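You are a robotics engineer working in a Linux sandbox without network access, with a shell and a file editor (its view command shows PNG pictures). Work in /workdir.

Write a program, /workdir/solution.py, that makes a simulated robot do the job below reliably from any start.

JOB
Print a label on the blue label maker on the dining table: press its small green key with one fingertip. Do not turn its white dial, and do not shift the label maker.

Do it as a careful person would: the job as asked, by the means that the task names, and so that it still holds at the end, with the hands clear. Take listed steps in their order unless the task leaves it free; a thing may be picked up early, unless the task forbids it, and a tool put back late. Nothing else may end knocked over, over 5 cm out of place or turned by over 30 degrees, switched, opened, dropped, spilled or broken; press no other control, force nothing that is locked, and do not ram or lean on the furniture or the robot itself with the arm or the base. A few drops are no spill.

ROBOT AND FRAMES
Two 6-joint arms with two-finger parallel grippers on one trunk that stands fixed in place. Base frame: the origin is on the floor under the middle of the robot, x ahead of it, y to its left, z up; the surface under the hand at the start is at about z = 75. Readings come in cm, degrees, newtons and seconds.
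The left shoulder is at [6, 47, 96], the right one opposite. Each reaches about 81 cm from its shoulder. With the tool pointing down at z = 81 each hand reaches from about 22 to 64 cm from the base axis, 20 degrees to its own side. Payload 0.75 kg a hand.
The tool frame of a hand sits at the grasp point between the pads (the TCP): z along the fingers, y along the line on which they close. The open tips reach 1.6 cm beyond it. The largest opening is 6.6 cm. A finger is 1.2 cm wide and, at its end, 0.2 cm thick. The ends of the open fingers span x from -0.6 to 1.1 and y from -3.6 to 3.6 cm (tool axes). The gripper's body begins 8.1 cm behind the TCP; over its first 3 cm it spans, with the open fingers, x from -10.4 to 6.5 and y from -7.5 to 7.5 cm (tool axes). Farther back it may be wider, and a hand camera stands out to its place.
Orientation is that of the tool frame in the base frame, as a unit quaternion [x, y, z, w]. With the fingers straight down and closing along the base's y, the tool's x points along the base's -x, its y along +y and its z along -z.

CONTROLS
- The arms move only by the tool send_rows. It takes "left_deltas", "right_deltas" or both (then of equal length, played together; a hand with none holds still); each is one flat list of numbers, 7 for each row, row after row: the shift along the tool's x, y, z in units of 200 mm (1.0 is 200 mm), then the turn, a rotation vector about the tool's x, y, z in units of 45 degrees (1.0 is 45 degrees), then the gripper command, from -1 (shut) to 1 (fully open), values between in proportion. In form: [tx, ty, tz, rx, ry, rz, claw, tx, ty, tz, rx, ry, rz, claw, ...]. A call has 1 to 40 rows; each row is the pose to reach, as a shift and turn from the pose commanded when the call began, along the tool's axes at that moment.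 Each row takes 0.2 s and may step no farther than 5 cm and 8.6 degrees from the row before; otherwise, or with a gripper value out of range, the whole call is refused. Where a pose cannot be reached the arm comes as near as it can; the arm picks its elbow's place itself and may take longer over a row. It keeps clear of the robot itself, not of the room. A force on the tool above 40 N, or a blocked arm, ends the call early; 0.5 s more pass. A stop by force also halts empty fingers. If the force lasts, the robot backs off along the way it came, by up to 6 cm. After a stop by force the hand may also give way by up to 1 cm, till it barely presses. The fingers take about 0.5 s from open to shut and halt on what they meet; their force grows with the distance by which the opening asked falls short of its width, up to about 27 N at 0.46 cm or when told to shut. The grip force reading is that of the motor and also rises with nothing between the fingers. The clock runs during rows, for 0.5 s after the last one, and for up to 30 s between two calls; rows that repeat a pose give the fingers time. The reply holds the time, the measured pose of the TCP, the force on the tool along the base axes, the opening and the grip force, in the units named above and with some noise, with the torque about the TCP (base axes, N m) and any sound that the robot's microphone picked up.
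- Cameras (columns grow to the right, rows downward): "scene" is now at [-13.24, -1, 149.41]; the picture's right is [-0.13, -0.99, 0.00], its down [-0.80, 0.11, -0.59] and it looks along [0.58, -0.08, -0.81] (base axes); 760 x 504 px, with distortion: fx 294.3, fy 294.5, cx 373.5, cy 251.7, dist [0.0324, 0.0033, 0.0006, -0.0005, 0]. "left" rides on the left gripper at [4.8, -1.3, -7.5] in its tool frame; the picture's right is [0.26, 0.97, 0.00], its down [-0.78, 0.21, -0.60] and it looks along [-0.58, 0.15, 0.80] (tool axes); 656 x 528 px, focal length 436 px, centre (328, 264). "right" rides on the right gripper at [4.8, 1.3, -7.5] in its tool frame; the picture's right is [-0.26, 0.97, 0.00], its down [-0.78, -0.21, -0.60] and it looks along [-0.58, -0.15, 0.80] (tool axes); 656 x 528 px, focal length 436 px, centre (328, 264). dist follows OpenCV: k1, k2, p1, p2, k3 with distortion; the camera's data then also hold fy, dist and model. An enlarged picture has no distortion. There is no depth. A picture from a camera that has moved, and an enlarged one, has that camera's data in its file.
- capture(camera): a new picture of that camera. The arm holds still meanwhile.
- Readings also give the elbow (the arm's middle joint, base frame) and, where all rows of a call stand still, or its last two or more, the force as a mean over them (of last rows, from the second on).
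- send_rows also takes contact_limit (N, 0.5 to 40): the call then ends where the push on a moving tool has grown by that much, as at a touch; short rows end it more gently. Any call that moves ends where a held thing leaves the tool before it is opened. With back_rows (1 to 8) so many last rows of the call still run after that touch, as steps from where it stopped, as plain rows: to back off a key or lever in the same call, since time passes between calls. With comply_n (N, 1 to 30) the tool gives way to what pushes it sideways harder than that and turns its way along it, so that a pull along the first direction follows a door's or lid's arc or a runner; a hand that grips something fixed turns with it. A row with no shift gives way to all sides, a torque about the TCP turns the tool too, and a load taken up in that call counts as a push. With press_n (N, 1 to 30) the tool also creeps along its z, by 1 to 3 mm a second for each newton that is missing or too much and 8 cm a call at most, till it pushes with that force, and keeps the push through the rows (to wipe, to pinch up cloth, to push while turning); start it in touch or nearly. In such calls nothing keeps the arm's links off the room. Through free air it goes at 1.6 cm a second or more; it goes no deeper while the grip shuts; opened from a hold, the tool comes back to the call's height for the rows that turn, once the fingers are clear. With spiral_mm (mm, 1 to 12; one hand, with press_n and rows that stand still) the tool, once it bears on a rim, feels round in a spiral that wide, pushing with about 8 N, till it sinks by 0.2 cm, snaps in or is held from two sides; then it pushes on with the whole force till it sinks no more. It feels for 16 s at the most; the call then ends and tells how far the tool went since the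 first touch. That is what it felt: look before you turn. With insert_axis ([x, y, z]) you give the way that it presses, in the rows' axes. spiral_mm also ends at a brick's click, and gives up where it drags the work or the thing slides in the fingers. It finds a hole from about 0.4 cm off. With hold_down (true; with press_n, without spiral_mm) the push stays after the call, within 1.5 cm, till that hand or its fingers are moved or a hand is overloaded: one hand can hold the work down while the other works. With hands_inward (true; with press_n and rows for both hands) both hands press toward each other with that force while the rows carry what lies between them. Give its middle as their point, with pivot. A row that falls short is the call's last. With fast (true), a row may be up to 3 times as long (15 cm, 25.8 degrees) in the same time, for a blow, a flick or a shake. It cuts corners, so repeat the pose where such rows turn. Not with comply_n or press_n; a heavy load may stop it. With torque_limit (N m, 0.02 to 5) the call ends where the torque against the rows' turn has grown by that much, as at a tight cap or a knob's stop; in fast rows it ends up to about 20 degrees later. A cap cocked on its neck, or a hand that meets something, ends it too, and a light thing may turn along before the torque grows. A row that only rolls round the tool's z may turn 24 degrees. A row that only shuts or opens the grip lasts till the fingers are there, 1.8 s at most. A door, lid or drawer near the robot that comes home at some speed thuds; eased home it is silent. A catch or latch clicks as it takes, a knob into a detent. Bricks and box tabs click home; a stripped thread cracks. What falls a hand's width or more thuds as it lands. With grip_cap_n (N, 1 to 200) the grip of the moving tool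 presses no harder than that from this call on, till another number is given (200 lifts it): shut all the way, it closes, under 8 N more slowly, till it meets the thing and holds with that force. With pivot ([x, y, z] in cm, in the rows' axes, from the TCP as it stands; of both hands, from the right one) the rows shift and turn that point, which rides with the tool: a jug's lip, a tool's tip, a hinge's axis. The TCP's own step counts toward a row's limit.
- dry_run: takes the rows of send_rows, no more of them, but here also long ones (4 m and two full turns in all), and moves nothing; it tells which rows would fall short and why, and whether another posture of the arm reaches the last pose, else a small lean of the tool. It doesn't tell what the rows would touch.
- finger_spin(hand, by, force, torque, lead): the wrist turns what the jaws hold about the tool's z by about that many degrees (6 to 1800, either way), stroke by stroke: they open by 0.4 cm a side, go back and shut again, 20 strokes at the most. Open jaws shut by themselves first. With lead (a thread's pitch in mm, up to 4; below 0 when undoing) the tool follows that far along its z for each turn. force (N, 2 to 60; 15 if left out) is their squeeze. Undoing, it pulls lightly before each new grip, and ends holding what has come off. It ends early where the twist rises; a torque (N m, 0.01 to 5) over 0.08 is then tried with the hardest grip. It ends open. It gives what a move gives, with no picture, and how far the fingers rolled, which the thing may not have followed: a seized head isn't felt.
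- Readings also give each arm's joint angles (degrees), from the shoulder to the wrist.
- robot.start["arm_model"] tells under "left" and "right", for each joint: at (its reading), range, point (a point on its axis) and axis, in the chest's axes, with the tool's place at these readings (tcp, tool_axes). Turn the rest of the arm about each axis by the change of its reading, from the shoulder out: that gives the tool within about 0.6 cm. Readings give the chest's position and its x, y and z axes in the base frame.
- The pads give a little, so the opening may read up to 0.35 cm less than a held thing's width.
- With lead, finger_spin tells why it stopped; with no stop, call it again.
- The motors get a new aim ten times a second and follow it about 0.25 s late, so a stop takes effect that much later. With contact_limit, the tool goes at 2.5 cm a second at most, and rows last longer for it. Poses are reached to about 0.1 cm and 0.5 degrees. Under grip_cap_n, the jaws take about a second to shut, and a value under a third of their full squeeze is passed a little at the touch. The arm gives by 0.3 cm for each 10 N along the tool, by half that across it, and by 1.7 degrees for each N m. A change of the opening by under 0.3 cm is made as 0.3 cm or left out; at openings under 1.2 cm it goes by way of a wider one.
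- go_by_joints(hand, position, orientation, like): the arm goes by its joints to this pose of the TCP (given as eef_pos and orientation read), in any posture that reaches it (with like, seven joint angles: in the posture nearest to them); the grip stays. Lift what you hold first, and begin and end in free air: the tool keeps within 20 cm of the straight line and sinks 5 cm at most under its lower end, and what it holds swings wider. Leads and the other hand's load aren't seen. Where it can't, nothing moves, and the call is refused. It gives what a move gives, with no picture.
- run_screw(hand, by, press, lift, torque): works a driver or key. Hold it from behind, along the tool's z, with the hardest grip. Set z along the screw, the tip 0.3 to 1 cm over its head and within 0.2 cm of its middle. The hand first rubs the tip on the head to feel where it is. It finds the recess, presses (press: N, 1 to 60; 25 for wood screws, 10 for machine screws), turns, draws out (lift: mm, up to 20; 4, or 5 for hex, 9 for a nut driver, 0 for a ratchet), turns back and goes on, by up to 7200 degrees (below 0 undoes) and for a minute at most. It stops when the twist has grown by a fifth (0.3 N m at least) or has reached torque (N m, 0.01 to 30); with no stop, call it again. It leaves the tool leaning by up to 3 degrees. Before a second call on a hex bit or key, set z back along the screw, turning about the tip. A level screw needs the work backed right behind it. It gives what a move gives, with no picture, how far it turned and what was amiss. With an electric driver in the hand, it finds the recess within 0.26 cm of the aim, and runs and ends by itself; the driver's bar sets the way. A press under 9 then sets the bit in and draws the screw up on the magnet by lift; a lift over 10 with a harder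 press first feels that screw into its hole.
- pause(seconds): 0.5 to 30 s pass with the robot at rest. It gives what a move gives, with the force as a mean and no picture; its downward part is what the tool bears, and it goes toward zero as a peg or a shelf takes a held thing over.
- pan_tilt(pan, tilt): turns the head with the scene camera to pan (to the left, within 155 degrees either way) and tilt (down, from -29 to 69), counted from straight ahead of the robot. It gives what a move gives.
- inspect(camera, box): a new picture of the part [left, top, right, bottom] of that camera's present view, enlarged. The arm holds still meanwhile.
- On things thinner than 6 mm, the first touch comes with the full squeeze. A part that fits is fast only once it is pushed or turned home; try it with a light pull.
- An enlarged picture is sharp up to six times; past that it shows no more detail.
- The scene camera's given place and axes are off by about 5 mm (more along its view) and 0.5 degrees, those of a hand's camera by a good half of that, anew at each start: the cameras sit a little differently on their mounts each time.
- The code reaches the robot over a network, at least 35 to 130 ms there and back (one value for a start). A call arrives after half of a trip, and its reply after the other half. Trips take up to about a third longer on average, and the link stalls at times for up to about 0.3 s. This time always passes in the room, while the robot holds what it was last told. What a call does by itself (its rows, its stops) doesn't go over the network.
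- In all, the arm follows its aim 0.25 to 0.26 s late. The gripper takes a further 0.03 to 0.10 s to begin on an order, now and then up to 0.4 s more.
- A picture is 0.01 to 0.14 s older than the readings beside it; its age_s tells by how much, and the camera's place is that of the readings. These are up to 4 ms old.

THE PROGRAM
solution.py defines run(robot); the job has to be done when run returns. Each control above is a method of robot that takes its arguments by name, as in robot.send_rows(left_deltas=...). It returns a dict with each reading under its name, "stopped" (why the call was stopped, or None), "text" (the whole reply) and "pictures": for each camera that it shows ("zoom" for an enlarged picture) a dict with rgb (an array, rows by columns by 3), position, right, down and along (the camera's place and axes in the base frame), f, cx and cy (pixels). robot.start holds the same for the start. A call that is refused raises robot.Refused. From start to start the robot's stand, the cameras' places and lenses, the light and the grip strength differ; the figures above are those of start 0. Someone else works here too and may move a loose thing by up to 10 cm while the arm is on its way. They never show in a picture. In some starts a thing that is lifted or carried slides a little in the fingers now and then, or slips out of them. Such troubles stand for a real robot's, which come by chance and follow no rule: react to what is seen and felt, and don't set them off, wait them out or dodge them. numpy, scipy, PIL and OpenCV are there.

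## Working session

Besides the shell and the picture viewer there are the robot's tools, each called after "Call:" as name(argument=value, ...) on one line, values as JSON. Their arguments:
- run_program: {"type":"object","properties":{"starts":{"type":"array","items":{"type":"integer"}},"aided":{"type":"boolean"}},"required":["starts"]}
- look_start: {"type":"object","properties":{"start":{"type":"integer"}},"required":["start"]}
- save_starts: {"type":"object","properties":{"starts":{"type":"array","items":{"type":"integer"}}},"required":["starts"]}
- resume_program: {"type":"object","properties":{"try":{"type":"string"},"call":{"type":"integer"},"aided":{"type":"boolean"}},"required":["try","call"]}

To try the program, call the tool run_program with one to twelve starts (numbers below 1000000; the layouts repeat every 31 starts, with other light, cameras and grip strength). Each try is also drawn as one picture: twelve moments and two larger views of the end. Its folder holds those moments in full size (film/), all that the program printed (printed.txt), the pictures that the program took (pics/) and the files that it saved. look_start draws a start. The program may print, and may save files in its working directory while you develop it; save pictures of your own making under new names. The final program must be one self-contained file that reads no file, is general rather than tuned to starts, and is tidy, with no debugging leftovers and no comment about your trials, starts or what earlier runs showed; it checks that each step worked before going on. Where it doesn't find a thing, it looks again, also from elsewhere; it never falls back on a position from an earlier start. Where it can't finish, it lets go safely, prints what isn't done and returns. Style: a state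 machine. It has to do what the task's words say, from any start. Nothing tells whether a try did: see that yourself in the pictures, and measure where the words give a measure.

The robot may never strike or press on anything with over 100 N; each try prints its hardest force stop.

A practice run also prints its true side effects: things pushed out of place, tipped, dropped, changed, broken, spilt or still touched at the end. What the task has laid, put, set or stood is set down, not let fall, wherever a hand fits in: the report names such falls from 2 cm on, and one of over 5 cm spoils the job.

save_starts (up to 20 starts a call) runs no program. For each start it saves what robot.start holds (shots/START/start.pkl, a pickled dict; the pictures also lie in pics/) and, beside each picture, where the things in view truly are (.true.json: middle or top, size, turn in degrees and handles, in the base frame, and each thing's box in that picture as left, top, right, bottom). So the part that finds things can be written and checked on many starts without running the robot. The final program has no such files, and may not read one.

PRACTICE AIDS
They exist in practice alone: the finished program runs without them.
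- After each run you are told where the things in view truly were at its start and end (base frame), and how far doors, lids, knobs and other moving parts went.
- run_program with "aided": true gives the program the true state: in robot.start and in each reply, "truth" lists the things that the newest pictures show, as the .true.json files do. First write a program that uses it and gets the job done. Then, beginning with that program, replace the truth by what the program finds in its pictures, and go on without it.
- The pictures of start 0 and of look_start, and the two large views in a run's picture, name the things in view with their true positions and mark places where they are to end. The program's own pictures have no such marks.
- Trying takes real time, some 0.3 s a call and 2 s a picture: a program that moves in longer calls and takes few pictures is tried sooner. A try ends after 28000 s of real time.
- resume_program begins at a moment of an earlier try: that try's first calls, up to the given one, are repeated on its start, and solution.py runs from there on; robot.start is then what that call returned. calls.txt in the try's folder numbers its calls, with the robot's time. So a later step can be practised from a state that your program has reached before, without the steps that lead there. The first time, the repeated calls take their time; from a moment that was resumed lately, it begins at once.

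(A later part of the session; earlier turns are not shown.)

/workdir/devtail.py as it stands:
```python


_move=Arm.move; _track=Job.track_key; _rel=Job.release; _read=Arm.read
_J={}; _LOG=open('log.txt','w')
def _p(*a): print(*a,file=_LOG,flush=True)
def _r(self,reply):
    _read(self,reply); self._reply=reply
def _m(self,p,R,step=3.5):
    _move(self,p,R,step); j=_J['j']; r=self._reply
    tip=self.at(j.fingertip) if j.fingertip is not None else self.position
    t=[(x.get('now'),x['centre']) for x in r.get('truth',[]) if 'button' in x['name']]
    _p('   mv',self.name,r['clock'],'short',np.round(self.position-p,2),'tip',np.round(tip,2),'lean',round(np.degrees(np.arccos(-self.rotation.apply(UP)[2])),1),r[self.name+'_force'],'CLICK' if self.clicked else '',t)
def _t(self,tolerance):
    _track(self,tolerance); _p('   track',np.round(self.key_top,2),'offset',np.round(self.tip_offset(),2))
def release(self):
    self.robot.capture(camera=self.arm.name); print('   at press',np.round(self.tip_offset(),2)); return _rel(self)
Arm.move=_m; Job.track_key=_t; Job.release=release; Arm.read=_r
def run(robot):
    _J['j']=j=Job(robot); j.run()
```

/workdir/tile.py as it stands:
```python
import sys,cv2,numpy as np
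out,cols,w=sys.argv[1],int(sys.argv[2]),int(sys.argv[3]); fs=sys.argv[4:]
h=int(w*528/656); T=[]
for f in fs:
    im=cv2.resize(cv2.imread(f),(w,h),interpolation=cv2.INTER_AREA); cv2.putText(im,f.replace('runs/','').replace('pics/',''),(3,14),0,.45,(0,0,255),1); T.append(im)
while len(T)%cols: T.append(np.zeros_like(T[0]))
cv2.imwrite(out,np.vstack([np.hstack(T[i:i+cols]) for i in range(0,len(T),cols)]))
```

Call:
run_program(starts=[2048,3571,5006,7789,12345,24680,55502,98767,131313,420424,777777,999998])

```text
start 2048: the program ran to its end; ended at 27 s after 27 calls; force stops 0; side effects: none; picture: runs/013_start2048/film.png
truly, at the start (base frame, cm): label maker print button middle [51.5, -0.5, 79.4], slid to -0.0 (shut 0.0, open 0.3); label word dial middle [56.5, 5.0, 80.3], turned to 0.0 degrees (shut 0.0, open 120.0); badge blank middle [55.0, -30.5, 75.4], turned -90.0 degrees; badge press lever middle [68.9, -17.0, 95.2], turned to -0.0 degrees (shut 0.0, open 78.0); label maker middle [53.0, 3.0, 77.0], turned -90.0 degrees; badge blank middle [62.2, -30.5, 75.4], turned -90.0 degrees; badge press middle [66.0, -17.0, 79.1], turned -90.0 degrees; rubber stamp middle [55.0, -41.0, 78.1], turned -90.0 degrees; badge blank middle [69.4, -30.5, 75.4], turned -90.0 degrees; ink pad middle [55.0, -49.0, 75.7], turned 0.0 degrees
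truly, at the end (base frame, cm): label maker print button middle [51.5, -0.5, 79.4], slid to -0.0 (shut 0.0, open 0.3); label word dial middle [56.5, 5.0, 80.3], turned to 0.0 degrees (shut 0.0, open 120.0); badge blank middle [55.0, -30.5, 75.4], turned -90.0 degrees; label maker middle [53.0, 3.0, 77.0], turned -90.0 degrees; rubber stamp middle [55.0, -41.0, 78.1], turned -90.0 degrees; badge press lever middle [68.9, -17.0, 95.2], turned to -0.0 degrees (shut 0.0, open 78.0)
truly, parts that move: label maker print button slides from 0 (shut) to 3 (open) mm: -0 at the start, -0 to 2.6 on the way, -0 at the end; label word dial turns from 0 (shut) to 120 (open) degrees: 0 at the start, 0 to 0 on the way, 0 at the end; badge press lever turns from 0 (shut) to 78 (open) degrees: -0 at the start, -0 to -0 on the way, -0 at the end
Key at [51.6 -0.6 79.7]; the right fingertip is 1.1 cm over it and 0.1 cm to the side.
Pressed; the key clicked, force reading 7.6 N.
A label of 15 cm2 has come out.
Done: the label is printed.

start 3571: the program ran to its end; ended at 28 s after 26 calls; force stops 0; side effects: none; picture: runs/013_start3571/film.png
truly, at the start (base frame, cm): label maker print button middle [51.5, -0.5, 79.4], slid to -0.0 (shut 0.0, open 0.3); label word dial middle [56.5, 5.0, 80.3], turned to 0.0 degrees (shut 0.0, open 120.0); label maker middle [53.0, 3.0, 77.0], turned -90.0 degrees; badge press lever middle [68.9, -17.0, 95.2], turned to -0.0 degrees (shut 0.0, open 78.0); badge blank middle [55.0, -30.5, 75.4], turned -90.0 degrees; badge press middle [66.0, -17.0, 79.1], turned -90.0 degrees; badge blank middle [62.2, -30.5, 75.4], turned -90.0 degrees; rubber stamp middle [55.0, -41.0, 78.1], turned -90.0 degrees; badge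 blank middle [69.4, -30.5, 75.4], turned -90.0 degrees; ink pad middle [55.0, -49.0, 75.7], turned 0.0 degrees
truly, at the end (base frame, cm): label maker print button middle [51.5, -0.5, 79.4], slid to -0.0 (shut 0.0, open 0.3); label word dial middle [56.5, 5.0, 80.3], turned to 0.0 degrees (shut 0.0, open 120.0); badge blank middle [55.0, -30.5, 75.4], turned -90.0 degrees; label maker middle [53.0, 3.0, 77.0], turned -90.0 degrees; rubber stamp middle [55.0, -41.0, 78.1], turned -90.0 degrees; badge press lever middle [68.9, -17.0, 95.2], turned to -0.0 degrees (shut 0.0, open 78.0)
truly, parts that move: label maker print button slides from 0 (shut) to 3 (open) mm: -0 at the start, -0 to 3 on the way, -0 at the end; label word dial turns from 0 (shut) to 120 (open) degrees: 0 at the start, 0 to 0 on the way, 0 at the end; badge press lever turns from 0 (shut) to 78 (open) degrees: -0 at the start, -0 to -0 on the way, -0 at the end
Key at [51.8 -1.  79.5]; the right fingertip is 1.0 cm over it and 0.1 cm to the side.
Pressed; the key clicked, force reading 10.2 N.
A label of 14 cm2 has come out.
Done: the label is printed.

start 5006: the program ran to its end; ended at 31 s after 28 calls; force stops 0; side effects: none; picture: runs/013_start5006/film.png
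truly, at the start (base frame, cm): label maker print button middle [56.5, 4.5, 79.4], slid to -0.0 (shut 0.0, open 0.3); label word dial middle [61.5, 10.0, 80.3], turned to 0.0 degrees (shut 0.0, open 120.0); badge blank middle [60.0, -25.5, 75.4], turned -90.0 degrees; rubber stamp middle [60.0, -36.0, 78.1], turned -90.0 degrees; label maker middle [58.0, 8.0, 77.0], turned -90.0 degrees; badge blank middle [67.2, -25.5, 75.4], turned -90.0 degrees; badge press lever middle [73.9, -12.0, 95.2], turned to -0.0 degrees (shut 0.0, open 78.0); badge press middle [71.0, -12.0, 79.1], turned -90.0 degrees; ink pad middle [60.0, -44.0, 75.7], turned 0.0 degrees; badge blank middle [74.4, -25.5, 75.4], turned -90.0 degrees
truly, at the end (base frame, cm): label maker print button middle [56.5, 4.5, 79.4], slid to -0.0 (shut 0.0, open 0.3); label word dial middle [61.5, 10.0, 80.3], turned to 0.0 degrees (shut 0.0, open 120.0); badge blank middle [60.0, -25.5, 75.4], turned -90.0 degrees; rubber stamp middle [60.0, -36.0, 78.1], turned -90.0 degrees; label maker middle [58.0, 8.0, 77.0], turned -90.0 degrees; ink pad middle [60.0, -44.0, 75.7], turned 0.0 degrees; badge blank middle [67.2, -25.5, 75.4], turned -90.0 degrees
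truly, parts that move: label maker print button slides from 0 (shut) to 3 (open) mm: -0 at the start, -0 to 3 on the way, -0 at the end; label word dial turns from 0 (shut) to 120 (open) degrees: 0 at the start, 0 to 0 on the way, 0 at the end; badge press lever turns from 0 (shut) to 78 (open) degrees: -0 at the start, -0 to -0 on the way, -0 at the end; crank lantern switch turns from 0 (shut) to 44 (open) degrees: -0 at the start, -0 to -0 on the way, -0 at the end
Key at [56.8  5.3 79.3]; the left fingertip is 1.0 cm over it and 0.2 cm to the side.
Pressed; the key clicked, force reading 8.4 N.
A label of 16 cm2 has come out.
Done: the label is printed.

start 7789: the program ran to its end; ended at 26 s after 25 calls; force stops 0; side effects: none; picture: runs/013_start7789/film.png
truly, at the start (base frame, cm): label maker print button middle [51.5, 4.5, 79.4], slid to -0.0 (shut 0.0, open 0.3); label word dial middle [56.5, 10.0, 80.3], turned to 0.0 degrees (shut 0.0, open 120.0); label maker middle [53.0, 8.0, 77.0], turned -90.0 degrees; badge press lever middle [68.9, -12.0, 95.2], turned to -0.0 degrees (shut 0.0, open 78.0); badge blank middle [55.0, -25.5, 75.4], turned -90.0 degrees; rubber stamp middle [55.0, -36.0, 78.1], turned -90.0 degrees; badge blank middle [62.2, -25.5, 75.4], turned -90.0 degrees; badge press middle [66.0, -12.0, 79.1], turned -90.0 degrees
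truly, at the end (base frame, cm): label maker print button middle [51.5, 4.5, 79.4], slid to -0.0 (shut 0.0, open 0.3); label word dial middle [56.5, 10.0, 80.3], turned to 0.0 degrees (shut 0.0, open 120.0); badge blank middle [55.0, -25.5, 75.4], turned -90.0 degrees; label maker middle [53.0, 8.0, 77.0], turned -90.0 degrees; rubber stamp middle [55.0, -36.0, 78.1], turned -90.0 degrees; ink pad middle [55.0, -44.0, 75.7], turned 0.0 degrees; badge press lever middle [68.9, -12.0, 95.2], turned to -0.0 degrees (shut 0.0, open 78.0); badge blank middle [62.2, -25.5, 75.4], turned -90.0 degrees
truly, parts that move: label maker print button slides from 0 (shut) to 3 (open) mm: -0 at the start, -0 to 3 on the way, -0 at the end; label word dial turns from 0 (shut) to 120 (open) degrees: 0 at the start, 0 to 0 on the way, 0 at the end; badge press lever turns from 0 (shut) to 78 (open) degrees: -0 at the start, -0 to -0 on the way, -0 at the end; crank lantern switch turns from 0 (shut) to 44 (open) degrees: -0 at the start, -0 to -0 on the way, -0 at the end
Key at [51.7  5.  79.6]; the left fingertip is 1.0 cm over it and 0.1 cm to the side.
Pressed; the key clicked, force reading 8.2 N.
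A label of 14 cm2 has come out.
Done: the label is printed.

start 12345: the program ran to its end; ended at 27 s after 24 calls; force stops 0; side effects: none; picture: runs/013_start12345/film.png
truly, at the start (base frame, cm): label maker print button middle [56.5, 4.5, 79.4], slid to -0.0 (shut 0.0, open 0.3); label word dial middle [61.5, 10.0, 80.3], turned to 0.0 degrees (shut 0.0, open 120.0); label maker middle [58.0, 8.0, 77.0], turned -90.0 degrees; badge blank middle [60.0, -25.5, 75.4], turned -90.0 degrees; badge press lever middle [73.9, -12.0, 95.2], turned to -0.0 degrees (shut 0.0, open 78.0); rubber stamp middle [60.0, -36.0, 78.1], turned -90.0 degrees; badge blank middle [67.2, -25.5, 75.4], turned -90.0 degrees
truly, at the end (base frame, cm): label maker print button middle [56.5, 4.5, 79.4], slid to -0.0 (shut 0.0, open 0.3); label word dial middle [61.5, 10.0, 80.3], turned to 0.0 degrees (shut 0.0, open 120.0); label maker middle [58.0, 8.0, 77.0], turned -90.0 degrees; badge blank middle [60.0, -25.5, 75.4], turned -90.0 degrees; rubber stamp middle [60.0, -36.0, 78.1], turned -90.0 degrees
truly, parts that move: label maker print button slides from 0 (shut) to 3 (open) mm: -0 at the start, -0 to 2.2 on the way, -0 at the end; label word dial turns from 0 (shut) to 120 (open) degrees: 0 at the start, 0 to 0 on the way, 0 at the end; badge press lever turns from 0 (shut) to 78 (open) degrees: -0 at the start, -0 to -0 on the way, -0 at the end; crank lantern switch turns from 0 (shut) to 44 (open) degrees: -0 at the start, -0 to -0 on the way, -0 at the end
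Key at [56.7  4.9 79.5]; the left fingertip is 1.3 cm over it and 0.2 cm to the side.
Pressed; the key clicked, force reading 5.6 N.
A label of 14 cm2 has come out.
Done: the label is printed.

start 24680: the program ran to its end; ended at 29 s after 30 calls; force stops 0; side effects: none; picture: runs/013_start24680/film.png
truly, at the start (base frame, cm): label maker print button middle [51.5, 4.5, 79.4], slid to -0.0 (shut 0.0, open 0.3); label word dial middle [56.5, 10.0, 80.3], turned to 0.0 degrees (shut 0.0, open 120.0); label maker middle [53.0, 8.0, 77.0], turned -90.0 degrees; badge press lever middle [68.9, -12.0, 95.2], turned to -0.0 degrees (shut 0.0, open 78.0); badge blank middle [55.0, -25.5, 75.4], turned -90.0 degrees; rubber stamp middle [55.0, -36.0, 78.1], turned -90.0 degrees; badge blank middle [62.2, -25.5, 75.4], turned -90.0 degrees; badge press middle [66.0, -12.0, 79.1], turned -90.0 degrees
truly, at the end (base frame, cm): label maker print button middle [51.5, 4.5, 79.4], slid to -0.0 (shut 0.0, open 0.3); label word dial middle [56.5, 10.0, 80.3], turned to 0.0 degrees (shut 0.0, open 120.0); badge blank middle [55.0, -25.5, 75.4], turned -90.0 degrees; label maker middle [53.0, 8.0, 77.0], turned -90.0 degrees; rubber stamp middle [55.0, -36.0, 78.1], turned -90.0 degrees; badge press lever middle [68.9, -12.0, 95.2], turned to -0.0 degrees (shut 0.0, open 78.0); badge blank middle [62.2, -25.5, 75.4], turned -90.0 degrees; ink pad middle [55.0, -44.0, 75.7], turned 0.0 degrees
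truly, parts that move: label maker print button slides from 0 (shut) to 3 (open) mm: -0 at the start, -0 to 3 on the way, -0 at the end; label word dial turns from 0 (shut) to 120 (open) degrees: 0 at the start, 0 to 0 on the way, 0 at the end; badge press lever turns from 0 (shut) to 78 (open) degrees: -0 at the start, -0 to -0 on the way, -0 at the end; crank lantern switch turns from 0 (shut) to 44 (open) degrees: -0 at the start, -0 to -0 on the way, -0 at the end
The label maker is off the middle of the view; following it.
Key at [51.4  3.6 80.2]; the left fingertip is 1.1 cm over it and 0.2 cm to the side.
Pressed; the key clicked, force reading 9.0 N.
A label of 14 cm2 has come out.
Done: the label is printed.

start 55502: the program ran to its end; ended at 28 s after 27 calls; force stops 0; side effects: none; picture: runs/013_start55502/film.png
truly, at the start (base frame, cm): label maker print button middle [51.5, 4.5, 79.4], slid to -0.0 (shut 0.0, open 0.3); label word dial middle [56.5, 10.0, 80.3], turned to 0.0 degrees (shut 0.0, open 120.0); label maker middle [53.0, 8.0, 77.0], turned -90.0 degrees; badge blank middle [55.0, -25.5, 75.4], turned -90.0 degrees; badge press lever middle [68.9, -12.0, 95.2], turned to -0.0 degrees (shut 0.0, open 78.0); badge blank middle [62.2, -25.5, 75.4], turned -90.0 degrees; rubber stamp middle [55.0, -36.0, 78.1], turned -90.0 degrees; badge press middle [66.0, -12.0, 79.1], turned -90.0 degrees; badge blank middle [69.4, -25.5, 75.4], turned -90.0 degrees; ink pad middle [55.0, -44.0, 75.7], turned 0.0 degrees; greeting card middle [69.0, -40.0, 75.0], turned -90.0 degrees; paper offcut middle [77.0, -27.5, 75.4], turned 0.0 degrees
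truly, at the end (base frame, cm): label maker print button middle [51.5, 4.5, 79.4], slid to -0.0 (shut 0.0, open 0.3); label word dial middle [56.5, 10.0, 80.3], turned to 0.0 degrees (shut 0.0, open 120.0); badge blank middle [55.0, -25.5, 75.4], turned -90.0 degrees; rubber stamp middle [55.0, -36.0, 78.1], turned -90.0 degrees; label maker middle [53.0, 8.0, 77.0], turned -90.0 degrees; ink pad middle [55.0, -44.0, 75.7], turned 0.0 degrees; badge blank middle [62.2, -25.5, 75.4], turned -90.0 degrees; badge press lever middle [68.9, -12.0, 95.2], turned to -0.0 degrees (shut 0.0, open 78.0)
truly, parts that move: label maker print button slides from 0 (shut) to 3 (open) mm: -0 at the start, -0 to 2.9 on the way, -0 at the end; label word dial turns from 0 (shut) to 120 (open) degrees: 0 at the start, 0 to 0 on the way, 0 at the end; badge press lever turns from 0 (shut) to 78 (open) degrees: -0 at the start, -0 to -0 on the way, -0 at the end; crank lantern switch turns from 0 (shut) to 44 (open) degrees: -0 at the start, -0 to -0 on the way, -0 at the end
Key at [51.6  3.9 79.8]; the left fingertip is 1.2 cm over it and 0.0 cm to the side.
Pressed; the key clicked, force reading 8.6 N.
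A label of 14 cm2 has come out.
Done: the label is printed.

start 98767: the program ran to its end; ended at 27 s after 27 calls; force stops 0; side effects: none; picture: runs/013_start98767/film.png
truly, at the start (base frame, cm): label maker print button middle [56.5, 9.5, 79.4], slid to -0.0 (shut 0.0, open 0.3); label word dial middle [61.5, 15.0, 80.3], turned to 0.0 degrees (shut 0.0, open 120.0); label maker middle [58.0, 13.0, 77.0], turned -90.0 degrees; badge blank middle [60.0, -20.5, 75.4], turned -90.0 degrees
truly, at the end (base frame, cm): label maker print button middle [56.5, 9.5, 79.4], slid to -0.0 (shut 0.0, open 0.3); label word dial middle [61.5, 15.0, 80.3], turned to 0.0 degrees (shut 0.0, open 120.0); label maker middle [58.0, 13.0, 77.0], turned -90.0 degrees
truly, parts that move: label maker print button slides from 0 (shut) to 3 (open) mm: -0 at the start, -0 to 3 on the way, -0 at the end; label word dial turns from 0 (shut) to 120 (open) degrees: 0 at the start, 0 to 0 on the way, 0 at the end; badge press lever turns from 0 (shut) to 78 (open) degrees: -0 at the start, -0 to -0 on the way, -0 at the end; crank lantern switch turns from 0 (shut) to 44 (open) degrees: -0 at the start, -0 to -0 on the way, -0 at the end
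Key at [56.7  9.5 79.8]; the left fingertip is 1.0 cm over it and 0.1 cm to the side.
Pressed; the key clicked, force reading 9.4 N.
A label of 15 cm2 has come out.
Done: the label is printed.

start 131313: the program ran to its end; ended at 28 s after 27 calls; force stops 0; side effects: none; picture: runs/013_start131313/film.png
truly, at the start (base frame, cm): label maker print button middle [56.5, 4.5, 79.4], slid to -0.0 (shut 0.0, open 0.3); label word dial middle [61.5, 10.0, 80.3], turned to 0.0 degrees (shut 0.0, open 120.0); badge blank middle [60.0, -25.5, 75.4], turned -90.0 degrees; label maker middle [58.0, 8.0, 77.0], turned -90.0 degrees; badge press lever middle [73.9, -12.0, 95.2], turned to -0.0 degrees (shut 0.0, open 78.0); badge blank middle [67.2, -25.5, 75.4], turned -90.0 degrees; badge press middle [71.0, -12.0, 79.1], turned -90.0 degrees; rubber stamp middle [60.0, -36.0, 78.1], turned -90.0 degrees; badge blank middle [74.4, -25.5, 75.4], turned -90.0 degrees; ink pad middle [60.0, -44.0, 75.7], turned 0.0 degrees
truly, at the end (base frame, cm): label maker print button middle [56.6, 4.4, 79.4], slid to -0.0 (shut 0.0, open 0.3); label word dial middle [61.6, 9.9, 80.3], turned to 0.0 degrees (shut 0.0, open 120.0); badge blank middle [60.0, -25.5, 75.4], turned -90.0 degrees; rubber stamp middle [60.0, -36.0, 78.1], turned -90.0 degrees; label maker middle [58.1, 7.9, 77.0], turned -90.0 degrees
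truly, parts that move: label maker print button slides from 0 (shut) to 3 (open) mm: -0 at the start, -0 to 3 on the way, -0 at the end; label word dial turns from 0 (shut) to 120 (open) degrees: 0 at the start, 0 to 0 on the way, 0 at the end; badge press lever turns from 0 (shut) to 78 (open) degrees: -0 at the start, -0 to -0 on the way, -0 at the end; crank lantern switch turns from 0 (shut) to 44 (open) degrees: -0 at the start, -0 to -0 on the way, -0 at the end
Key at [56.5  4.  79.9]; the left fingertip is 1.1 cm over it and 0.2 cm to the side.
Pressed; the key clicked, force reading 7.7 N.
A label of 15 cm2 has come out.
Done: the label is printed.

start 420424: the program ran to its end; ended at 29 s after 26 calls; force stops 0; side effects: none; picture: runs/013_start420424/film.png
truly, at the start (base frame, cm): label maker print button middle [51.5, -0.5, 79.4], slid to -0.0 (shut 0.0, open 0.3); label word dial middle [56.5, 5.0, 80.3], turned to 0.0 degrees (shut 0.0, open 120.0); label maker middle [53.0, 3.0, 77.0], turned -90.0 degrees; badge press lever middle [68.9, -17.0, 95.2], turned to -0.0 degrees (shut 0.0, open 78.0); badge blank middle [55.0, -30.5, 75.4], turned -90.0 degrees; badge press middle [66.0, -17.0, 79.1], turned -90.0 degrees; badge blank middle [62.2, -30.5, 75.4], turned -90.0 degrees; rubber stamp middle [55.0, -41.0, 78.1], turned -90.0 degrees
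truly, at the end (base frame, cm): label maker print button middle [51.5, -0.5, 79.4], slid to -0.0 (shut 0.0, open 0.3); label word dial middle [56.5, 5.0, 80.3], turned to 0.0 degrees (shut 0.0, open 120.0); badge blank middle [55.0, -30.5, 75.4], turned -90.0 degrees; label maker middle [53.0, 3.0, 77.0], turned -90.0 degrees; rubber stamp middle [55.0, -41.0, 78.1], turned -90.0 degrees; badge press lever middle [68.9, -17.0, 95.2], turned to -0.0 degrees (shut 0.0, open 78.0)
truly, parts that move: label maker print button slides from 0 (shut) to 3 (open) mm: -0 at the start, -0 to 3 on the way, -0 at the end; label word dial turns from 0 (shut) to 120 (open) degrees: 0 at the start, 0 to 0 on the way, 0 at the end; badge press lever turns from 0 (shut) to 78 (open) degrees: -0 at the start, -0 to -0 on the way, -0 at the end; crank lantern switch turns from 0 (shut) to 44 (open) degrees: -0 at the start, -0 to -0 on the way, -0 at the end
Key at [51.6 -0.8 79.6]; the left fingertip is 1.1 cm over it and 0.1 cm to the side.
Pressed; the key clicked, force reading 7.5 N.
A label of 14 cm2 has come out.
Done: the label is printed.

start 777777: the program ran to its end; ended at 25 s after 24 calls; force stops 0; side effects: none; picture: runs/013_start777777/film.png
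truly, at the start (base frame, cm): label maker print button middle [51.5, -0.5, 79.4], slid to -0.0 (shut 0.0, open 0.3); label word dial middle [56.5, 5.0, 80.3], turned to 0.0 degrees (shut 0.0, open 120.0); badge blank middle [55.0, -30.5, 75.4], turned -90.0 degrees; label maker middle [53.0, 3.0, 77.0], turned -90.0 degrees; badge press lever middle [68.9, -17.0, 95.2], turned to -0.0 degrees (shut 0.0, open 78.0); badge press middle [66.0, -17.0, 79.1], turned -90.0 degrees; badge blank middle [62.2, -30.5, 75.4], turned -90.0 degrees; rubber stamp middle [55.0, -41.0, 78.1], turned -90.0 degrees; badge blank middle [69.4, -30.5, 75.4], turned -90.0 degrees; ink pad middle [55.0, -49.0, 75.7], turned 0.0 degrees
truly, at the end (base frame, cm): label maker print button middle [51.5, -0.5, 79.4], slid to -0.0 (shut 0.0, open 0.3); label word dial middle [56.5, 5.0, 80.3], turned to 0.0 degrees (shut 0.0, open 120.0); badge blank middle [55.0, -30.5, 75.4], turned -90.0 degrees; label maker middle [53.0, 3.0, 77.0], turned -90.0 degrees; badge press lever middle [68.9, -17.0, 95.2], turned to -0.0 degrees (shut 0.0, open 78.0)
truly, parts that move: label maker print button slides from 0 (shut) to 3 (open) mm: -0 at the start, -0 to 2.9 on the way, -0 at the end; label word dial turns from 0 (shut) to 120 (open) degrees: 0 at the start, 0 to 0 on the way, 0 at the end; badge press lever turns from 0 (shut) to 78 (open) degrees: -0 at the start, -0 to -0 on the way, -0 at the end
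Key at [51.7 -1.  79.2]; the right fingertip is 0.9 cm over it and 0.2 cm to the side.
Pressed; the key clicked, force reading 7.5 N.
A label of 14 cm2 has come out.
Done: the label is printed.

start 999998: the program ran to its end; ended at 27 s after 27 calls; force stops 0; side effects: none; picture: runs/013_start999998/film.png
truly, at the start (base frame, cm): label maker print button middle [51.5, 4.5, 79.4], slid to -0.0 (shut 0.0, open 0.3); label word dial middle [56.5, 10.0, 80.3], turned to 0.0 degrees (shut 0.0, open 120.0); label maker middle [53.0, 8.0, 77.0], turned -90.0 degrees; badge blank middle [55.0, -25.5, 75.4], turned -90.0 degrees; badge press lever middle [68.9, -12.0, 95.2], turned to -0.0 degrees (shut 0.0, open 78.0); badge press middle [66.0, -12.0, 79.1], turned -90.0 degrees; badge blank middle [62.2, -25.5, 75.4], turned -90.0 degrees; rubber stamp middle [55.0, -36.0, 78.1], turned -90.0 degrees; badge blank middle [69.4, -25.5, 75.4], turned -90.0 degrees
truly, at the end (base frame, cm): label maker print button middle [51.7, 4.3, 79.4], slid to -0.0 (shut 0.0, open 0.3); label word dial middle [56.6, 9.9, 80.3], turned to 0.0 degrees (shut 0.0, open 120.0); badge blank middle [55.0, -25.5, 75.4], turned -90.0 degrees; label maker middle [53.1, 7.9, 77.0], turned -89.0 degrees; rubber stamp middle [55.0, -36.0, 78.1], turned -90.0 degrees; badge press lever middle [68.9, -12.0, 95.2], turned to -0.0 degrees (shut 0.0, open 78.0); badge blank middle [62.2, -25.5, 75.4], turned -90.0 degrees; ink pad middle [55.0, -44.0, 75.7], turned 0.0 degrees
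truly, parts that move: label maker print button slides from 0 (shut) to 3 (open) mm: -0 at the start, -0 to 3 on the way, -0 at the end; label word dial turns from 0 (shut) to 120 (open) degrees: 0 at the start, 0 to 0 on the way, 0 at the end; badge press lever turns from 0 (shut) to 78 (open) degrees: -0 at the start, -0 to -0 on the way, -0 at the end; crank lantern switch turns from 0 (shut) to 44 (open) degrees: -0 at the start, -0 to -0 on the way, -0 at the end
Key at [51.6  4.4 79.8]; the left fingertip is 1.1 cm over it and 0.1 cm to the side.
Pressed; the key clicked, force reading 7.7 N.
A label of 14 cm2 has come out.
Done: the label is printed.
```

```bash
cd /workdir && cp main.py main_v2.py && python3 tile.py t.png 4 400 $(for s in 2048 3571 5006 7789 12345 24680 55502 98767 131313 420424 777777 999998; do ls runs/013_start$s/pics/*.png | tail -1; done); cat main.py devtail.py > solution.py
```

```text
(no output)
```

View /workdir/t.png

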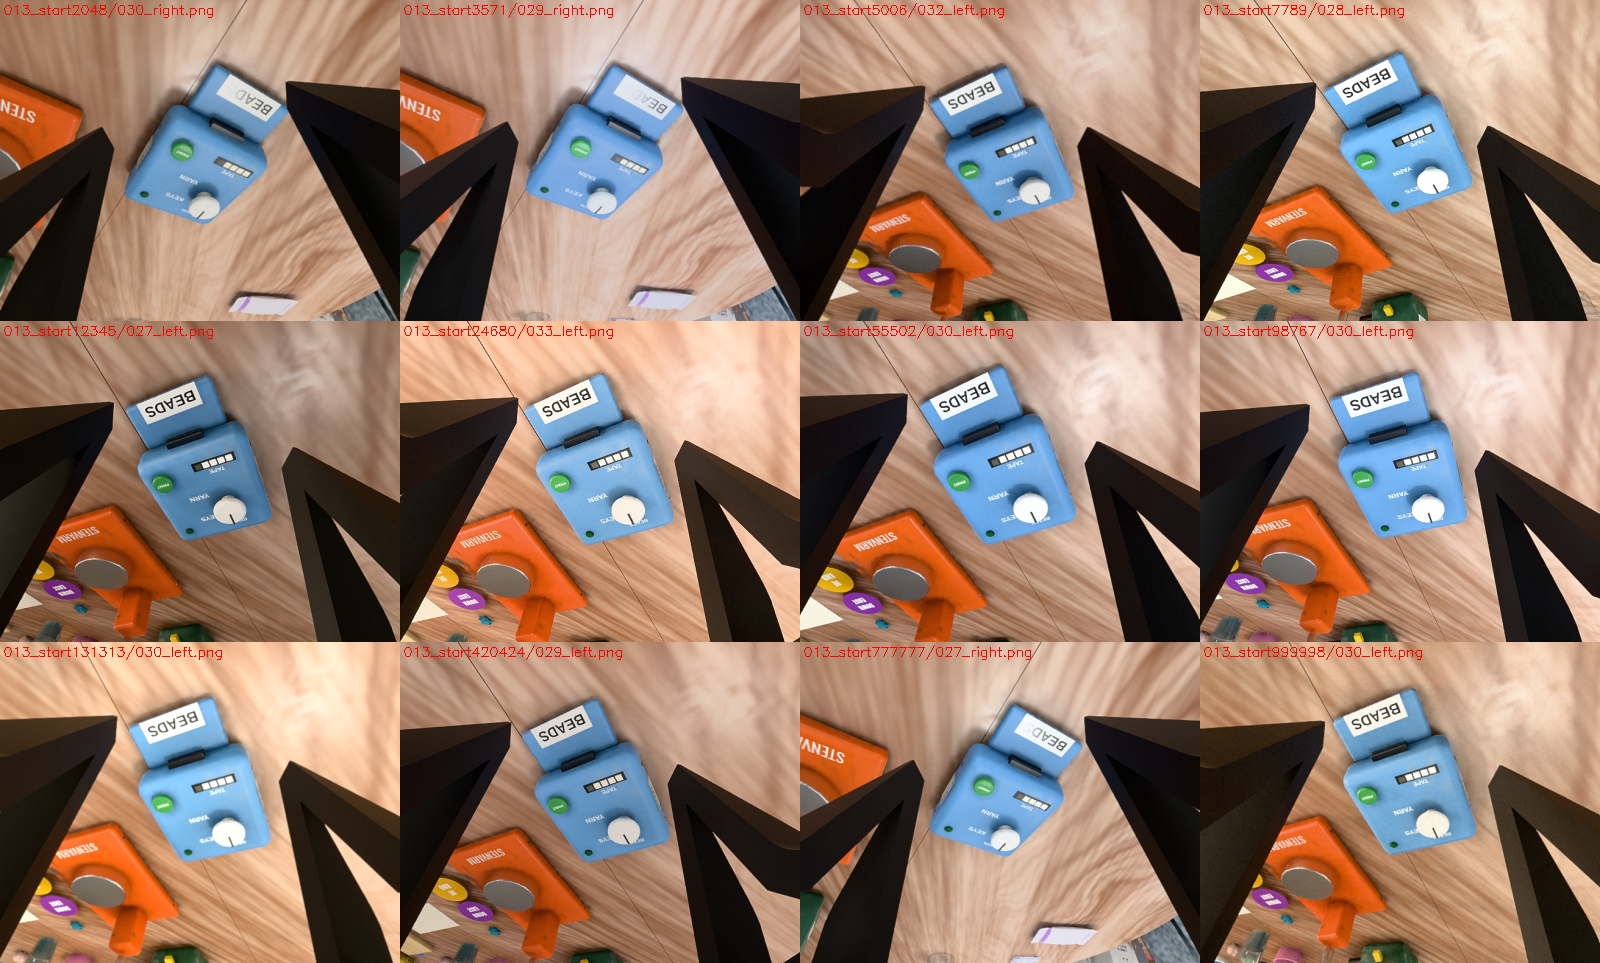

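Call:
run_program(starts=[999998,131313,109,100], aided=true)

```text
start 999998: the program ran to its end; ended at 27 s after 28 calls; force stops 0; side effects: none; picture: runs/014_start999998/film.png
truly, at the start (base frame, cm): label maker print button middle [51.5, 4.5, 79.4], slid to -0.0 (shut 0.0, open 0.3); label word dial middle [56.5, 10.0, 80.3], turned to 0.0 degrees (shut 0.0, open 120.0); label maker middle [53.0, 8.0, 77.0], turned -90.0 degrees; badge blank middle [55.0, -25.5, 75.4], turned -90.0 degrees; badge press lever middle [68.9, -12.0, 95.2], turned to -0.0 degrees (shut 0.0, open 78.0); badge press middle [66.0, -12.0, 79.1], turned -90.0 degrees; badge blank middle [62.2, -25.5, 75.4], turned -90.0 degrees; rubber stamp middle [55.0, -36.0, 78.1], turned -90.0 degrees; badge blank middle [69.4, -25.5, 75.4], turned -90.0 degrees
truly, at the end (base frame, cm): label maker print button middle [51.6, 4.4, 79.4], slid to -0.0 (shut 0.0, open 0.3); label word dial middle [56.6, 9.9, 80.3], turned to 0.0 degrees (shut 0.0, open 120.0); badge blank middle [55.0, -25.5, 75.4], turned -90.0 degrees; label maker middle [53.1, 7.9, 77.0], turned -90.0 degrees; rubber stamp middle [55.0, -36.0, 78.1], turned -90.0 degrees; badge press lever middle [68.9, -12.0, 95.2], turned to -0.0 degrees (shut 0.0, open 78.0); badge blank middle [62.2, -25.5, 75.4], turned -90.0 degrees; ink pad middle [55.0, -44.0, 75.7], turned 0.0 degrees
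truly, parts that move: label maker print button slides from 0 (shut) to 3 (open) mm: -0 at the start, -0 to 2.7 on the way, -0 at the end; label word dial turns from 0 (shut) to 120 (open) degrees: 0 at the start, 0 to 0 on the way, 0 at the end; badge press lever turns from 0 (shut) to 78 (open) degrees: -0 at the start, -0 to -0 on the way, -0 at the end; crank lantern switch turns from 0 (shut) to 44 (open) degrees: -0 at the start, -0 to -0 on the way, -0 at the end
Key at [51.6  4.4 79.7]; the left fingertip is 1.1 cm over it and 0.2 cm to the side.
Pressed; the key clicked, force reading 10.0 N.
   at press [ 0.42 -0.37 -0.35]
A label of 14 cm2 has come out.
Done: the label is printed.

start 131313: the program ran to its end; ended at 28 s after 28 calls; force stops 0; side effects: none; picture: runs/014_start131313/film.png
truly, at the start (base frame, cm): label maker print button middle [56.5, 4.5, 79.4], slid to -0.0 (shut 0.0, open 0.3); label word dial middle [61.5, 10.0, 80.3], turned to 0.0 degrees (shut 0.0, open 120.0); badge blank middle [60.0, -25.5, 75.4], turned -90.0 degrees; label maker middle [58.0, 8.0, 77.0], turned -90.0 degrees; badge press lever middle [73.9, -12.0, 95.2], turned to -0.0 degrees (shut 0.0, open 78.0); badge blank middle [67.2, -25.5, 75.4], turned -90.0 degrees; badge press middle [71.0, -12.0, 79.1], turned -90.0 degrees; rubber stamp middle [60.0, -36.0, 78.1], turned -90.0 degrees; badge blank middle [74.4, -25.5, 75.4], turned -90.0 degrees; ink pad middle [60.0, -44.0, 75.7], turned 0.0 degrees
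truly, at the end (base frame, cm): label maker print button middle [56.5, 4.5, 79.4], slid to -0.0 (shut 0.0, open 0.3); label word dial middle [61.5, 10.0, 80.3], turned to 0.0 degrees (shut 0.0, open 120.0); badge blank middle [60.0, -25.5, 75.4], turned -90.0 degrees; rubber stamp middle [60.0, -36.0, 78.1], turned -90.0 degrees; label maker middle [58.0, 8.0, 77.0], turned -90.0 degrees
truly, parts that move: label maker print button slides from 0 (shut) to 3 (open) mm: -0 at the start, -0 to 3 on the way, -0 at the end; label word dial turns from 0 (shut) to 120 (open) degrees: 0 at the start, 0 to 0 on the way, 0 at the end; badge press lever turns from 0 (shut) to 78 (open) degrees: -0 at the start, -0 to -0 on the way, -0 at the end; crank lantern switch turns from 0 (shut) to 44 (open) degrees: -0 at the start, -0 to -0 on the way, -0 at the end
Key at [56.5  4.  79.9]; the left fingertip is 1.1 cm over it and 0.1 cm to the side.
Pressed; the key clicked, force reading 8.4 N.
   at press [ 0.1  -0.13 -0.23]
A label of 15 cm2 has come out.
Done: the label is printed.

start 109: the program ran to its end; ended at 29 s after 28 calls; force stops 0; side effects: none; picture: runs/014_start109/film.png
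truly, at the start (base frame, cm): label maker print button middle [51.5, 4.5, 79.4], slid to -0.0 (shut 0.0, open 0.3); label word dial middle [56.5, 10.0, 80.3], turned to 0.0 degrees (shut 0.0, open 120.0); badge blank middle [55.0, -25.5, 75.4], turned -90.0 degrees; badge press lever middle [68.9, -12.0, 95.2], turned to -0.0 degrees (shut 0.0, open 78.0); label maker middle [53.0, 8.0, 77.0], turned -90.0 degrees; badge blank middle [62.2, -25.5, 75.4], turned -90.0 degrees; rubber stamp middle [55.0, -36.0, 78.1], turned -90.0 degrees; badge press middle [66.0, -12.0, 79.1], turned -90.0 degrees; badge blank middle [69.4, -25.5, 75.4], turned -90.0 degrees; ink pad middle [55.0, -44.0, 75.7], turned 0.0 degrees; greeting card middle [69.0, -40.0, 75.0], turned -90.0 degrees
truly, at the end (base frame, cm): label maker print button middle [51.6, 4.5, 79.4], slid to -0.0 (shut 0.0, open 0.3); label word dial middle [56.5, 10.0, 80.3], turned to 0.0 degrees (shut 0.0, open 120.0); badge blank middle [55.0, -25.5, 75.4], turned -90.0 degrees; rubber stamp middle [55.0, -36.0, 78.1], turned -90.0 degrees; label maker middle [53.0, 8.0, 77.0], turned -90.0 degrees; ink pad middle [55.0, -44.0, 75.7], turned 0.0 degrees; badge blank middle [62.2, -25.5, 75.4], turned -90.0 degrees; badge press lever middle [68.9, -12.0, 95.2], turned to -0.0 degrees (shut 0.0, open 78.0)
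truly, parts that move: label maker print button slides from 0 (shut) to 3 (open) mm: -0 at the start, -0 to 3 on the way, -0 at the end; label word dial turns from 0 (shut) to 120 (open) degrees: 0 at the start, 0 to 0 on the way, 0 at the end; badge press lever turns from 0 (shut) to 78 (open) degrees: -0 at the start, -0 to -0 on the way, -0 at the end; crank lantern switch turns from 0 (shut) to 44 (open) degrees: -0 at the start, -0 to -0 on the way, -0 at the end
Key at [51.4  4.2 80.1]; the left fingertip is 1.1 cm over it and 0.1 cm to the side.
Pressed; the key clicked, force reading 9.3 N.
   at press [ 0.28 -0.31 -0.33]
A label of 16 cm2 has come out.
Done: the label is printed.

start 100: the program ran to its end; ended at 32 s after 31 calls; force stops 0; side effects: none; picture: runs/014_start100/film.png
truly, at the start (base frame, cm): label maker print button middle [56.5, 4.5, 79.4], slid to -0.0 (shut 0.0, open 0.3); label word dial middle [61.5, 10.0, 80.3], turned to 0.0 degrees (shut 0.0, open 120.0); badge blank middle [60.0, -25.5, 75.4], turned -90.0 degrees; label maker middle [58.0, 8.0, 77.0], turned -90.0 degrees; badge press lever middle [73.9, -12.0, 95.2], turned to -0.0 degrees (shut 0.0, open 78.0); rubber stamp middle [60.0, -36.0, 78.1], turned -90.0 degrees; badge blank middle [67.2, -25.5, 75.4], turned -90.0 degrees; badge press middle [71.0, -12.0, 79.1], turned -90.0 degrees; ink pad middle [60.0, -44.0, 75.7], turned 0.0 degrees; badge blank middle [74.4, -25.5, 75.4], turned -90.0 degrees
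truly, at the end (base frame, cm): label maker print button middle [56.5, 4.5, 79.4], slid to -0.0 (shut 0.0, open 0.3); label word dial middle [61.5, 10.0, 80.3], turned to 0.0 degrees (shut 0.0, open 120.0); badge blank middle [60.0, -25.5, 75.4], turned -90.0 degrees; rubber stamp middle [60.0, -36.0, 78.1], turned -90.0 degrees; label maker middle [58.0, 8.0, 77.0], turned -90.0 degrees; ink pad middle [60.0, -44.0, 75.7], turned 0.0 degrees
truly, parts that move: label maker print button slides from 0 (shut) to 3 (open) mm: -0 at the start, -0 to 2.6 on the way, -0 at the end; label word dial turns from 0 (shut) to 120 (open) degrees: 0 at the start, 0 to 0 on the way, 0 at the end; badge press lever turns from 0 (shut) to 78 (open) degrees: -0 at the start, -0 to -0 on the way, -0 at the end; crank lantern switch turns from 0 (shut) to 44 (open) degrees: -0 at the start, -0 to -0 on the way, -0 at the end
Key at [56.7  4.9 79.4]; the left fingertip is 1.1 cm over it and 0.1 cm to the side.
Pressed; the key clicked, force reading 9.9 N.
   at press [ 0.17 -0.12 -0.17]
A label of 15 cm2 has come out.
Done: the label is printed.
```

```bash
cd /workdir && for s in 999998 109 131313 100; do echo == $s; tac runs/014_start$s/log.txt | sed '/track/q' | tac | head -n -2 | cut -c1-170; done
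```

```text
== 999998
   track [51.61  4.4  79.74] offset [-0.1   0.15  1.11]
   mv left 12.1 short [ 0.03  0.04 -0.05] tip [51.42  4.67 80.6 ] lean 18.9 [-16.3, 15.3, 2.9]  [(-0.0, [51.5, 4.5, 79.4])]
   mv left 12.9 short [0.   0.05 0.04] tip [51.43  4.66 80.44] lean 18.9 [-14.9, 15.8, 2.4]  [(-0.0, [51.5, 4.5, 79.4])]
   mv left 13.6 short [ 0.03  0.01 -0.01] tip [51.46  4.62 80.24] lean 18.8 [-14.6, 14.8, 3.6]  [(-0.0, [51.5, 4.5, 79.4])]
   mv left 14.4 short [0.05 0.   0.08] tip [51.49  4.59 80.11] lean 18.9 [-13.0, 13.5, 4.1]  [(-0.0, [51.5, 4.5, 79.4])]
   mv left 15.1 short [ 0.03 -0.01 -0.09] tip [51.48  4.57 79.83] lean 18.8 [-14.3, 16.4, 3.8]  [(-0.0, [51.5, 4.5, 79.4])]
   mv left 15.9 short [ 0.04 -0.01  0.11] tip [51.52  4.56 79.73] lean 18.9 [-13.4, 14.0, 3.5]  [(-0.0, [51.5, 4.5, 79.4])]
   mv left 16.6 short [ 0.04 -0.04  0.17] tip [51.56  4.52 79.71] lean 19.0 [-15.2, 16.0, 5.1]  [(0.0, [51.5, 4.5, 79.4])]
   mv left 17.4 short [ 0.04 -0.07  0.13] tip [51.6   4.44 79.64] lean 19.0 [-15.0, 16.9, 5.3]  [(0.06, [51.5, 4.5, 79.3])]
   mv left 18.1 short [ 0.13 -0.1   0.22] tip [51.74  4.34 79.65] lean 19.5 [-2.4, 2.1, 6.6]  [(0.01, [51.5, 4.5, 79.4])]
   mv left 18.9 short [ 0.02 -0.04  0.07] tip [51.76  4.3  79.52] lean 19.5 [-6.4, 6.5, 6.9]  [(0.15, [51.5, 4.5, 79.2])]
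   mv left 19.6 short [ 0.   -0.02  0.11] tip [51.76  4.27 79.43] lean 19.7 [-6.6, 8.1, 7.2] CLICK [(0.24, [51.5, 4.5, 79.1])]
   mv left 20.4 short [ 0.08 -0.07  0.16] tip [51.85  4.19 79.39] lean 20.0 [0.6, -0.8, 10.0] CLICK [(0.27, [51.6, 4.4, 79.1])]
   mv left 22.1 short [-0.29  0.26 -3.36] tip [52.26  3.73 84.97] lean 24.8 [19.3, -20.8, -1.7] CLICK [(-0.0, [51.6, 4.4, 79.4])]
== 109
   track [51.35  4.18 80.13] offset [-0.02  0.06  1.12]
   mv left 12.9 short [ 0.02  0.01 -0.04] tip [51.18  4.38 81.01] lean 20.7 [-17.7, 17.2, 1.8]  [(-0.0, [51.5, 4.5, 79.4])]
   mv left 13.7 short [ 0.06 -0.02 -0.04] tip [51.23  4.34 80.77] lean 20.6 [-18.3, 18.0, 3.3]  [(-0.0, [51.5, 4.5, 79.4])]
   mv left 14.5 short [ 0.08 -0.05  0.14] tip [51.28  4.29 80.72] lean 20.8 [-15.0, 14.0, 2.7]  [(-0.0, [51.5, 4.5, 79.4])]
   mv left 15.3 short [ 0.15 -0.14  0.16] tip [51.37  4.19 80.68] lean 21.1 [-3.2, 2.2, 3.9]  [(-0.0, [51.5, 4.5, 79.4])]
   mv left 16.2 short [ 0.03  0.   -0.17] tip [51.28  4.28 80.3 ] lean 21.1 [7.5, -7.9, 3.0]  [(-0.0, [51.5, 4.5, 79.4])]
   mv left 17.0 short [-0.03  0.    0.05] tip [51.25  4.28 80.15] lean 21.3 [6.2, -6.9, 5.0]  [(-0.0, [51.5, 4.5, 79.4])]
   mv left 17.8 short [ 0.   -0.01  0.18] tip [51.25  4.27 80.13] lean 21.3 [-4.5, 4.3, 4.0]  [(-0.0, [51.5, 4.5, 79.4])]
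   mv left 18.7 short [ 0.03 -0.04  0.17] tip [51.28  4.23 80.1 ] lean 21.3 [-3.9, 4.0, 6.5]  [(0.02, [51.5, 4.5, 79.4])]
   mv left 19.6 short [ 0.06 -0.05  0.22] tip [51.35  4.17 80.12] lean 21.7 [2.1, -2.2, 6.3]  [(0.02, [51.5, 4.5, 79.4])]
   mv left 20.4 short [ 0.02 -0.02  0.08] tip [51.37  4.15 80.  ] lean 21.7 [0.1, 0.4, 6.2]  [(0.12, [51.5, 4.5, 79.3])]
   mv left 21.2 short [ 0.05 -0.03  0.03] tip [51.42  4.12 79.83] lean 21.7 [-2.4, 1.6, 7.9] CLICK [(0.26, [51.5, 4.5, 79.1])]
   mv left 22.1 short [ 0.02 -0.07  0.17] tip [51.46  4.04 79.8 ] lean 22.0 [4.5, -6.5, 9.3] CLICK [(0.3, [51.6, 4.4, 79.1])]
   mv left 24.1 short [-0.18  0.32 -3.4 ] tip [51.92  3.67 85.29] lean 27.1 [19.3, -19.7, -3.4] CLICK [(-0.0, [51.6, 4.5, 79.4])]
== 131313
   track [56.52  4.03 79.89] offset [0.12 0.03 1.12]
   mv left 12.1 short [0.11 0.03 0.19] tip [56.49  4.23 81.  ] lean 30.0 [-9.7, 8.8, 3.9]  [(-0.0, [56.5, 4.5, 79.4])]
   mv left 12.9 short [ 0.15 -0.06  0.2 ] tip [56.55  4.15 81.  ] lean 30.2 [-2.3, 1.9, 5.3]  [(-0.0, [56.5, 4.5, 79.4])]
   mv left 13.7 short [0.11 0.   0.03] tip [56.53  4.17 80.82] lean 30.3 [5.1, -2.9, 5.8]  [(-0.0, [56.5, 4.5, 79.4])]
   mv left 14.5 short [ 0.01 -0.   -0.06] tip [56.41  4.19 80.57] lean 30.2 [6.9, -4.4, 5.1]  [(-0.0, [56.5, 4.5, 79.4])]
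   mv left 15.3 short [-0.    0.03  0.08] tip [56.36  4.22 80.44] lean 30.3 [5.4, -4.3, 4.2]  [(-0.0, [56.5, 4.5, 79.4])]
   mv left 16.1 short [-0.01 -0.01  0.01] tip [56.33  4.2  80.25] lean 30.3 [2.1, 0.1, 5.3]  [(-0.0, [56.5, 4.5, 79.4])]
   mv left 16.8 short [-0.01 -0.03  0.08] tip [56.32  4.17 80.13] lean 30.3 [1.3, -0.1, 6.1]  [(-0.0, [56.5, 4.5, 79.4])]
   mv left 17.6 short [-0.02 -0.01  0.06] tip [56.31  4.16 79.99] lean 30.4 [4.0, -2.5, 5.2]  [(-0.0, [56.5, 4.5, 79.4])]
   mv left 18.4 short [ 0.02 -0.01  0.16] tip [56.33  4.14 79.95] lean 30.5 [3.1, -2.2, 6.4]  [(-0.0, [56.5, 4.5, 79.4])]
   mv left 19.2 short [ 0.05 -0.03  0.11] tip [56.38  4.11 79.86] lean 30.6 [2.8, -2.3, 7.0]  [(0.11, [56.5, 4.5, 79.3])]
   mv left 20.0 short [ 0.01 -0.02  0.04] tip [56.4   4.09 79.71] lean 31.0 [6.1, -4.9, 6.8] CLICK [(0.24, [56.5, 4.5, 79.1])]
   mv left 20.8 short [ 0.02 -0.02  0.15] tip [56.43  4.06 79.66] lean 31.1 [4.3, -3.7, 8.4] CLICK [(0.3, [56.5, 4.5, 79.1])]
   mv left 22.8 short [-0.25  0.28 -3.71] tip [56.86  3.71 85.35] lean 35.9 [22.5, -21.2, -3.4] CLICK [(-0.0, [56.5, 4.5, 79.4])]
== 100
   track [56.7   4.87 79.43] offset [ 0.05 -0.07  1.14]
   mv left 15.8 short [ 0.05 -0.    0.1 ] tip [56.58  5.   80.47] lean 29.5 [-17.2, 14.3, 2.8]  [(-0.0, [56.5, 4.5, 79.4])]
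   mv left 16.6 short [ 0.02 -0.01  0.07] tip [56.55  5.02 80.34] lean 29.4 [-11.0, 9.7, 4.3]  [(-0.0, [56.5, 4.5, 79.4])]
   mv left 17.4 short [ 0.1  -0.08  0.23] tip [56.64  4.94 80.37] lean 29.6 [-0.6, -0.6, 5.8]  [(-0.0, [56.5, 4.5, 79.4])]
   mv left 18.2 short [ 0.08 -0.07  0.1 ] tip [56.65  4.92 80.27] lean 29.9 [4.4, -4.2, 5.0]  [(-0.0, [56.5, 4.5, 79.4])]
   mv left 19.0 short [-0.03  0.03 -0.13] tip [56.53  5.01 79.94] lean 29.8 [4.3, -3.7, 6.4]  [(-0.0, [56.5, 4.5, 79.4])]
   mv left 19.8 short [ 0.03 -0.03  0.16] tip [56.56  4.99 79.9 ] lean 30.0 [4.6, -3.8, 6.4]  [(-0.0, [56.5, 4.5, 79.4])]
   mv left 20.6 short [ 0.03 -0.01 -0.07] tip [56.56  5.   79.63] lean 29.9 [3.4, -2.8, 4.7]  [(-0.0, [56.5, 4.5, 79.4])]
   mv left 21.4 short [ 0.01 -0.02  0.08] tip [56.57  4.98 79.51] lean 30.0 [1.5, -1.4, 7.0]  [(-0.0, [56.5, 4.5, 79.4])]
   mv left 22.3 short [0.01 0.01 0.17] tip [56.59  4.99 79.48] lean 30.2 [4.6, -4.1, 7.3]  [(0.05, [56.5, 4.5, 79.3])]
   mv left 23.1 short [ 0.02 -0.02  0.18] tip [56.61  4.96 79.45] lean 30.2 [4.2, -2.9, 8.3]  [(0.07, [56.5, 4.5, 79.3])]
   mv left 23.9 short [0.02 0.   0.04] tip [56.62  4.97 79.3 ] lean 30.3 [-3.5, 4.8, 8.2] CLICK [(0.23, [56.5, 4.5, 79.1])]
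   mv left 24.7 short [ 0.04 -0.05  0.15] tip [56.68  4.91 79.25] lean 30.6 [2.9, -3.0, 9.9] CLICK [(0.26, [56.6, 4.4, 79.1])]
   mv left 26.6 short [-0.42  0.36 -3.98] tip [56.99  4.59 84.62] lean 35.2 [11.4, -11.4, -7.8] CLICK [(-0.0, [56.5, 4.5, 79.4])]
```

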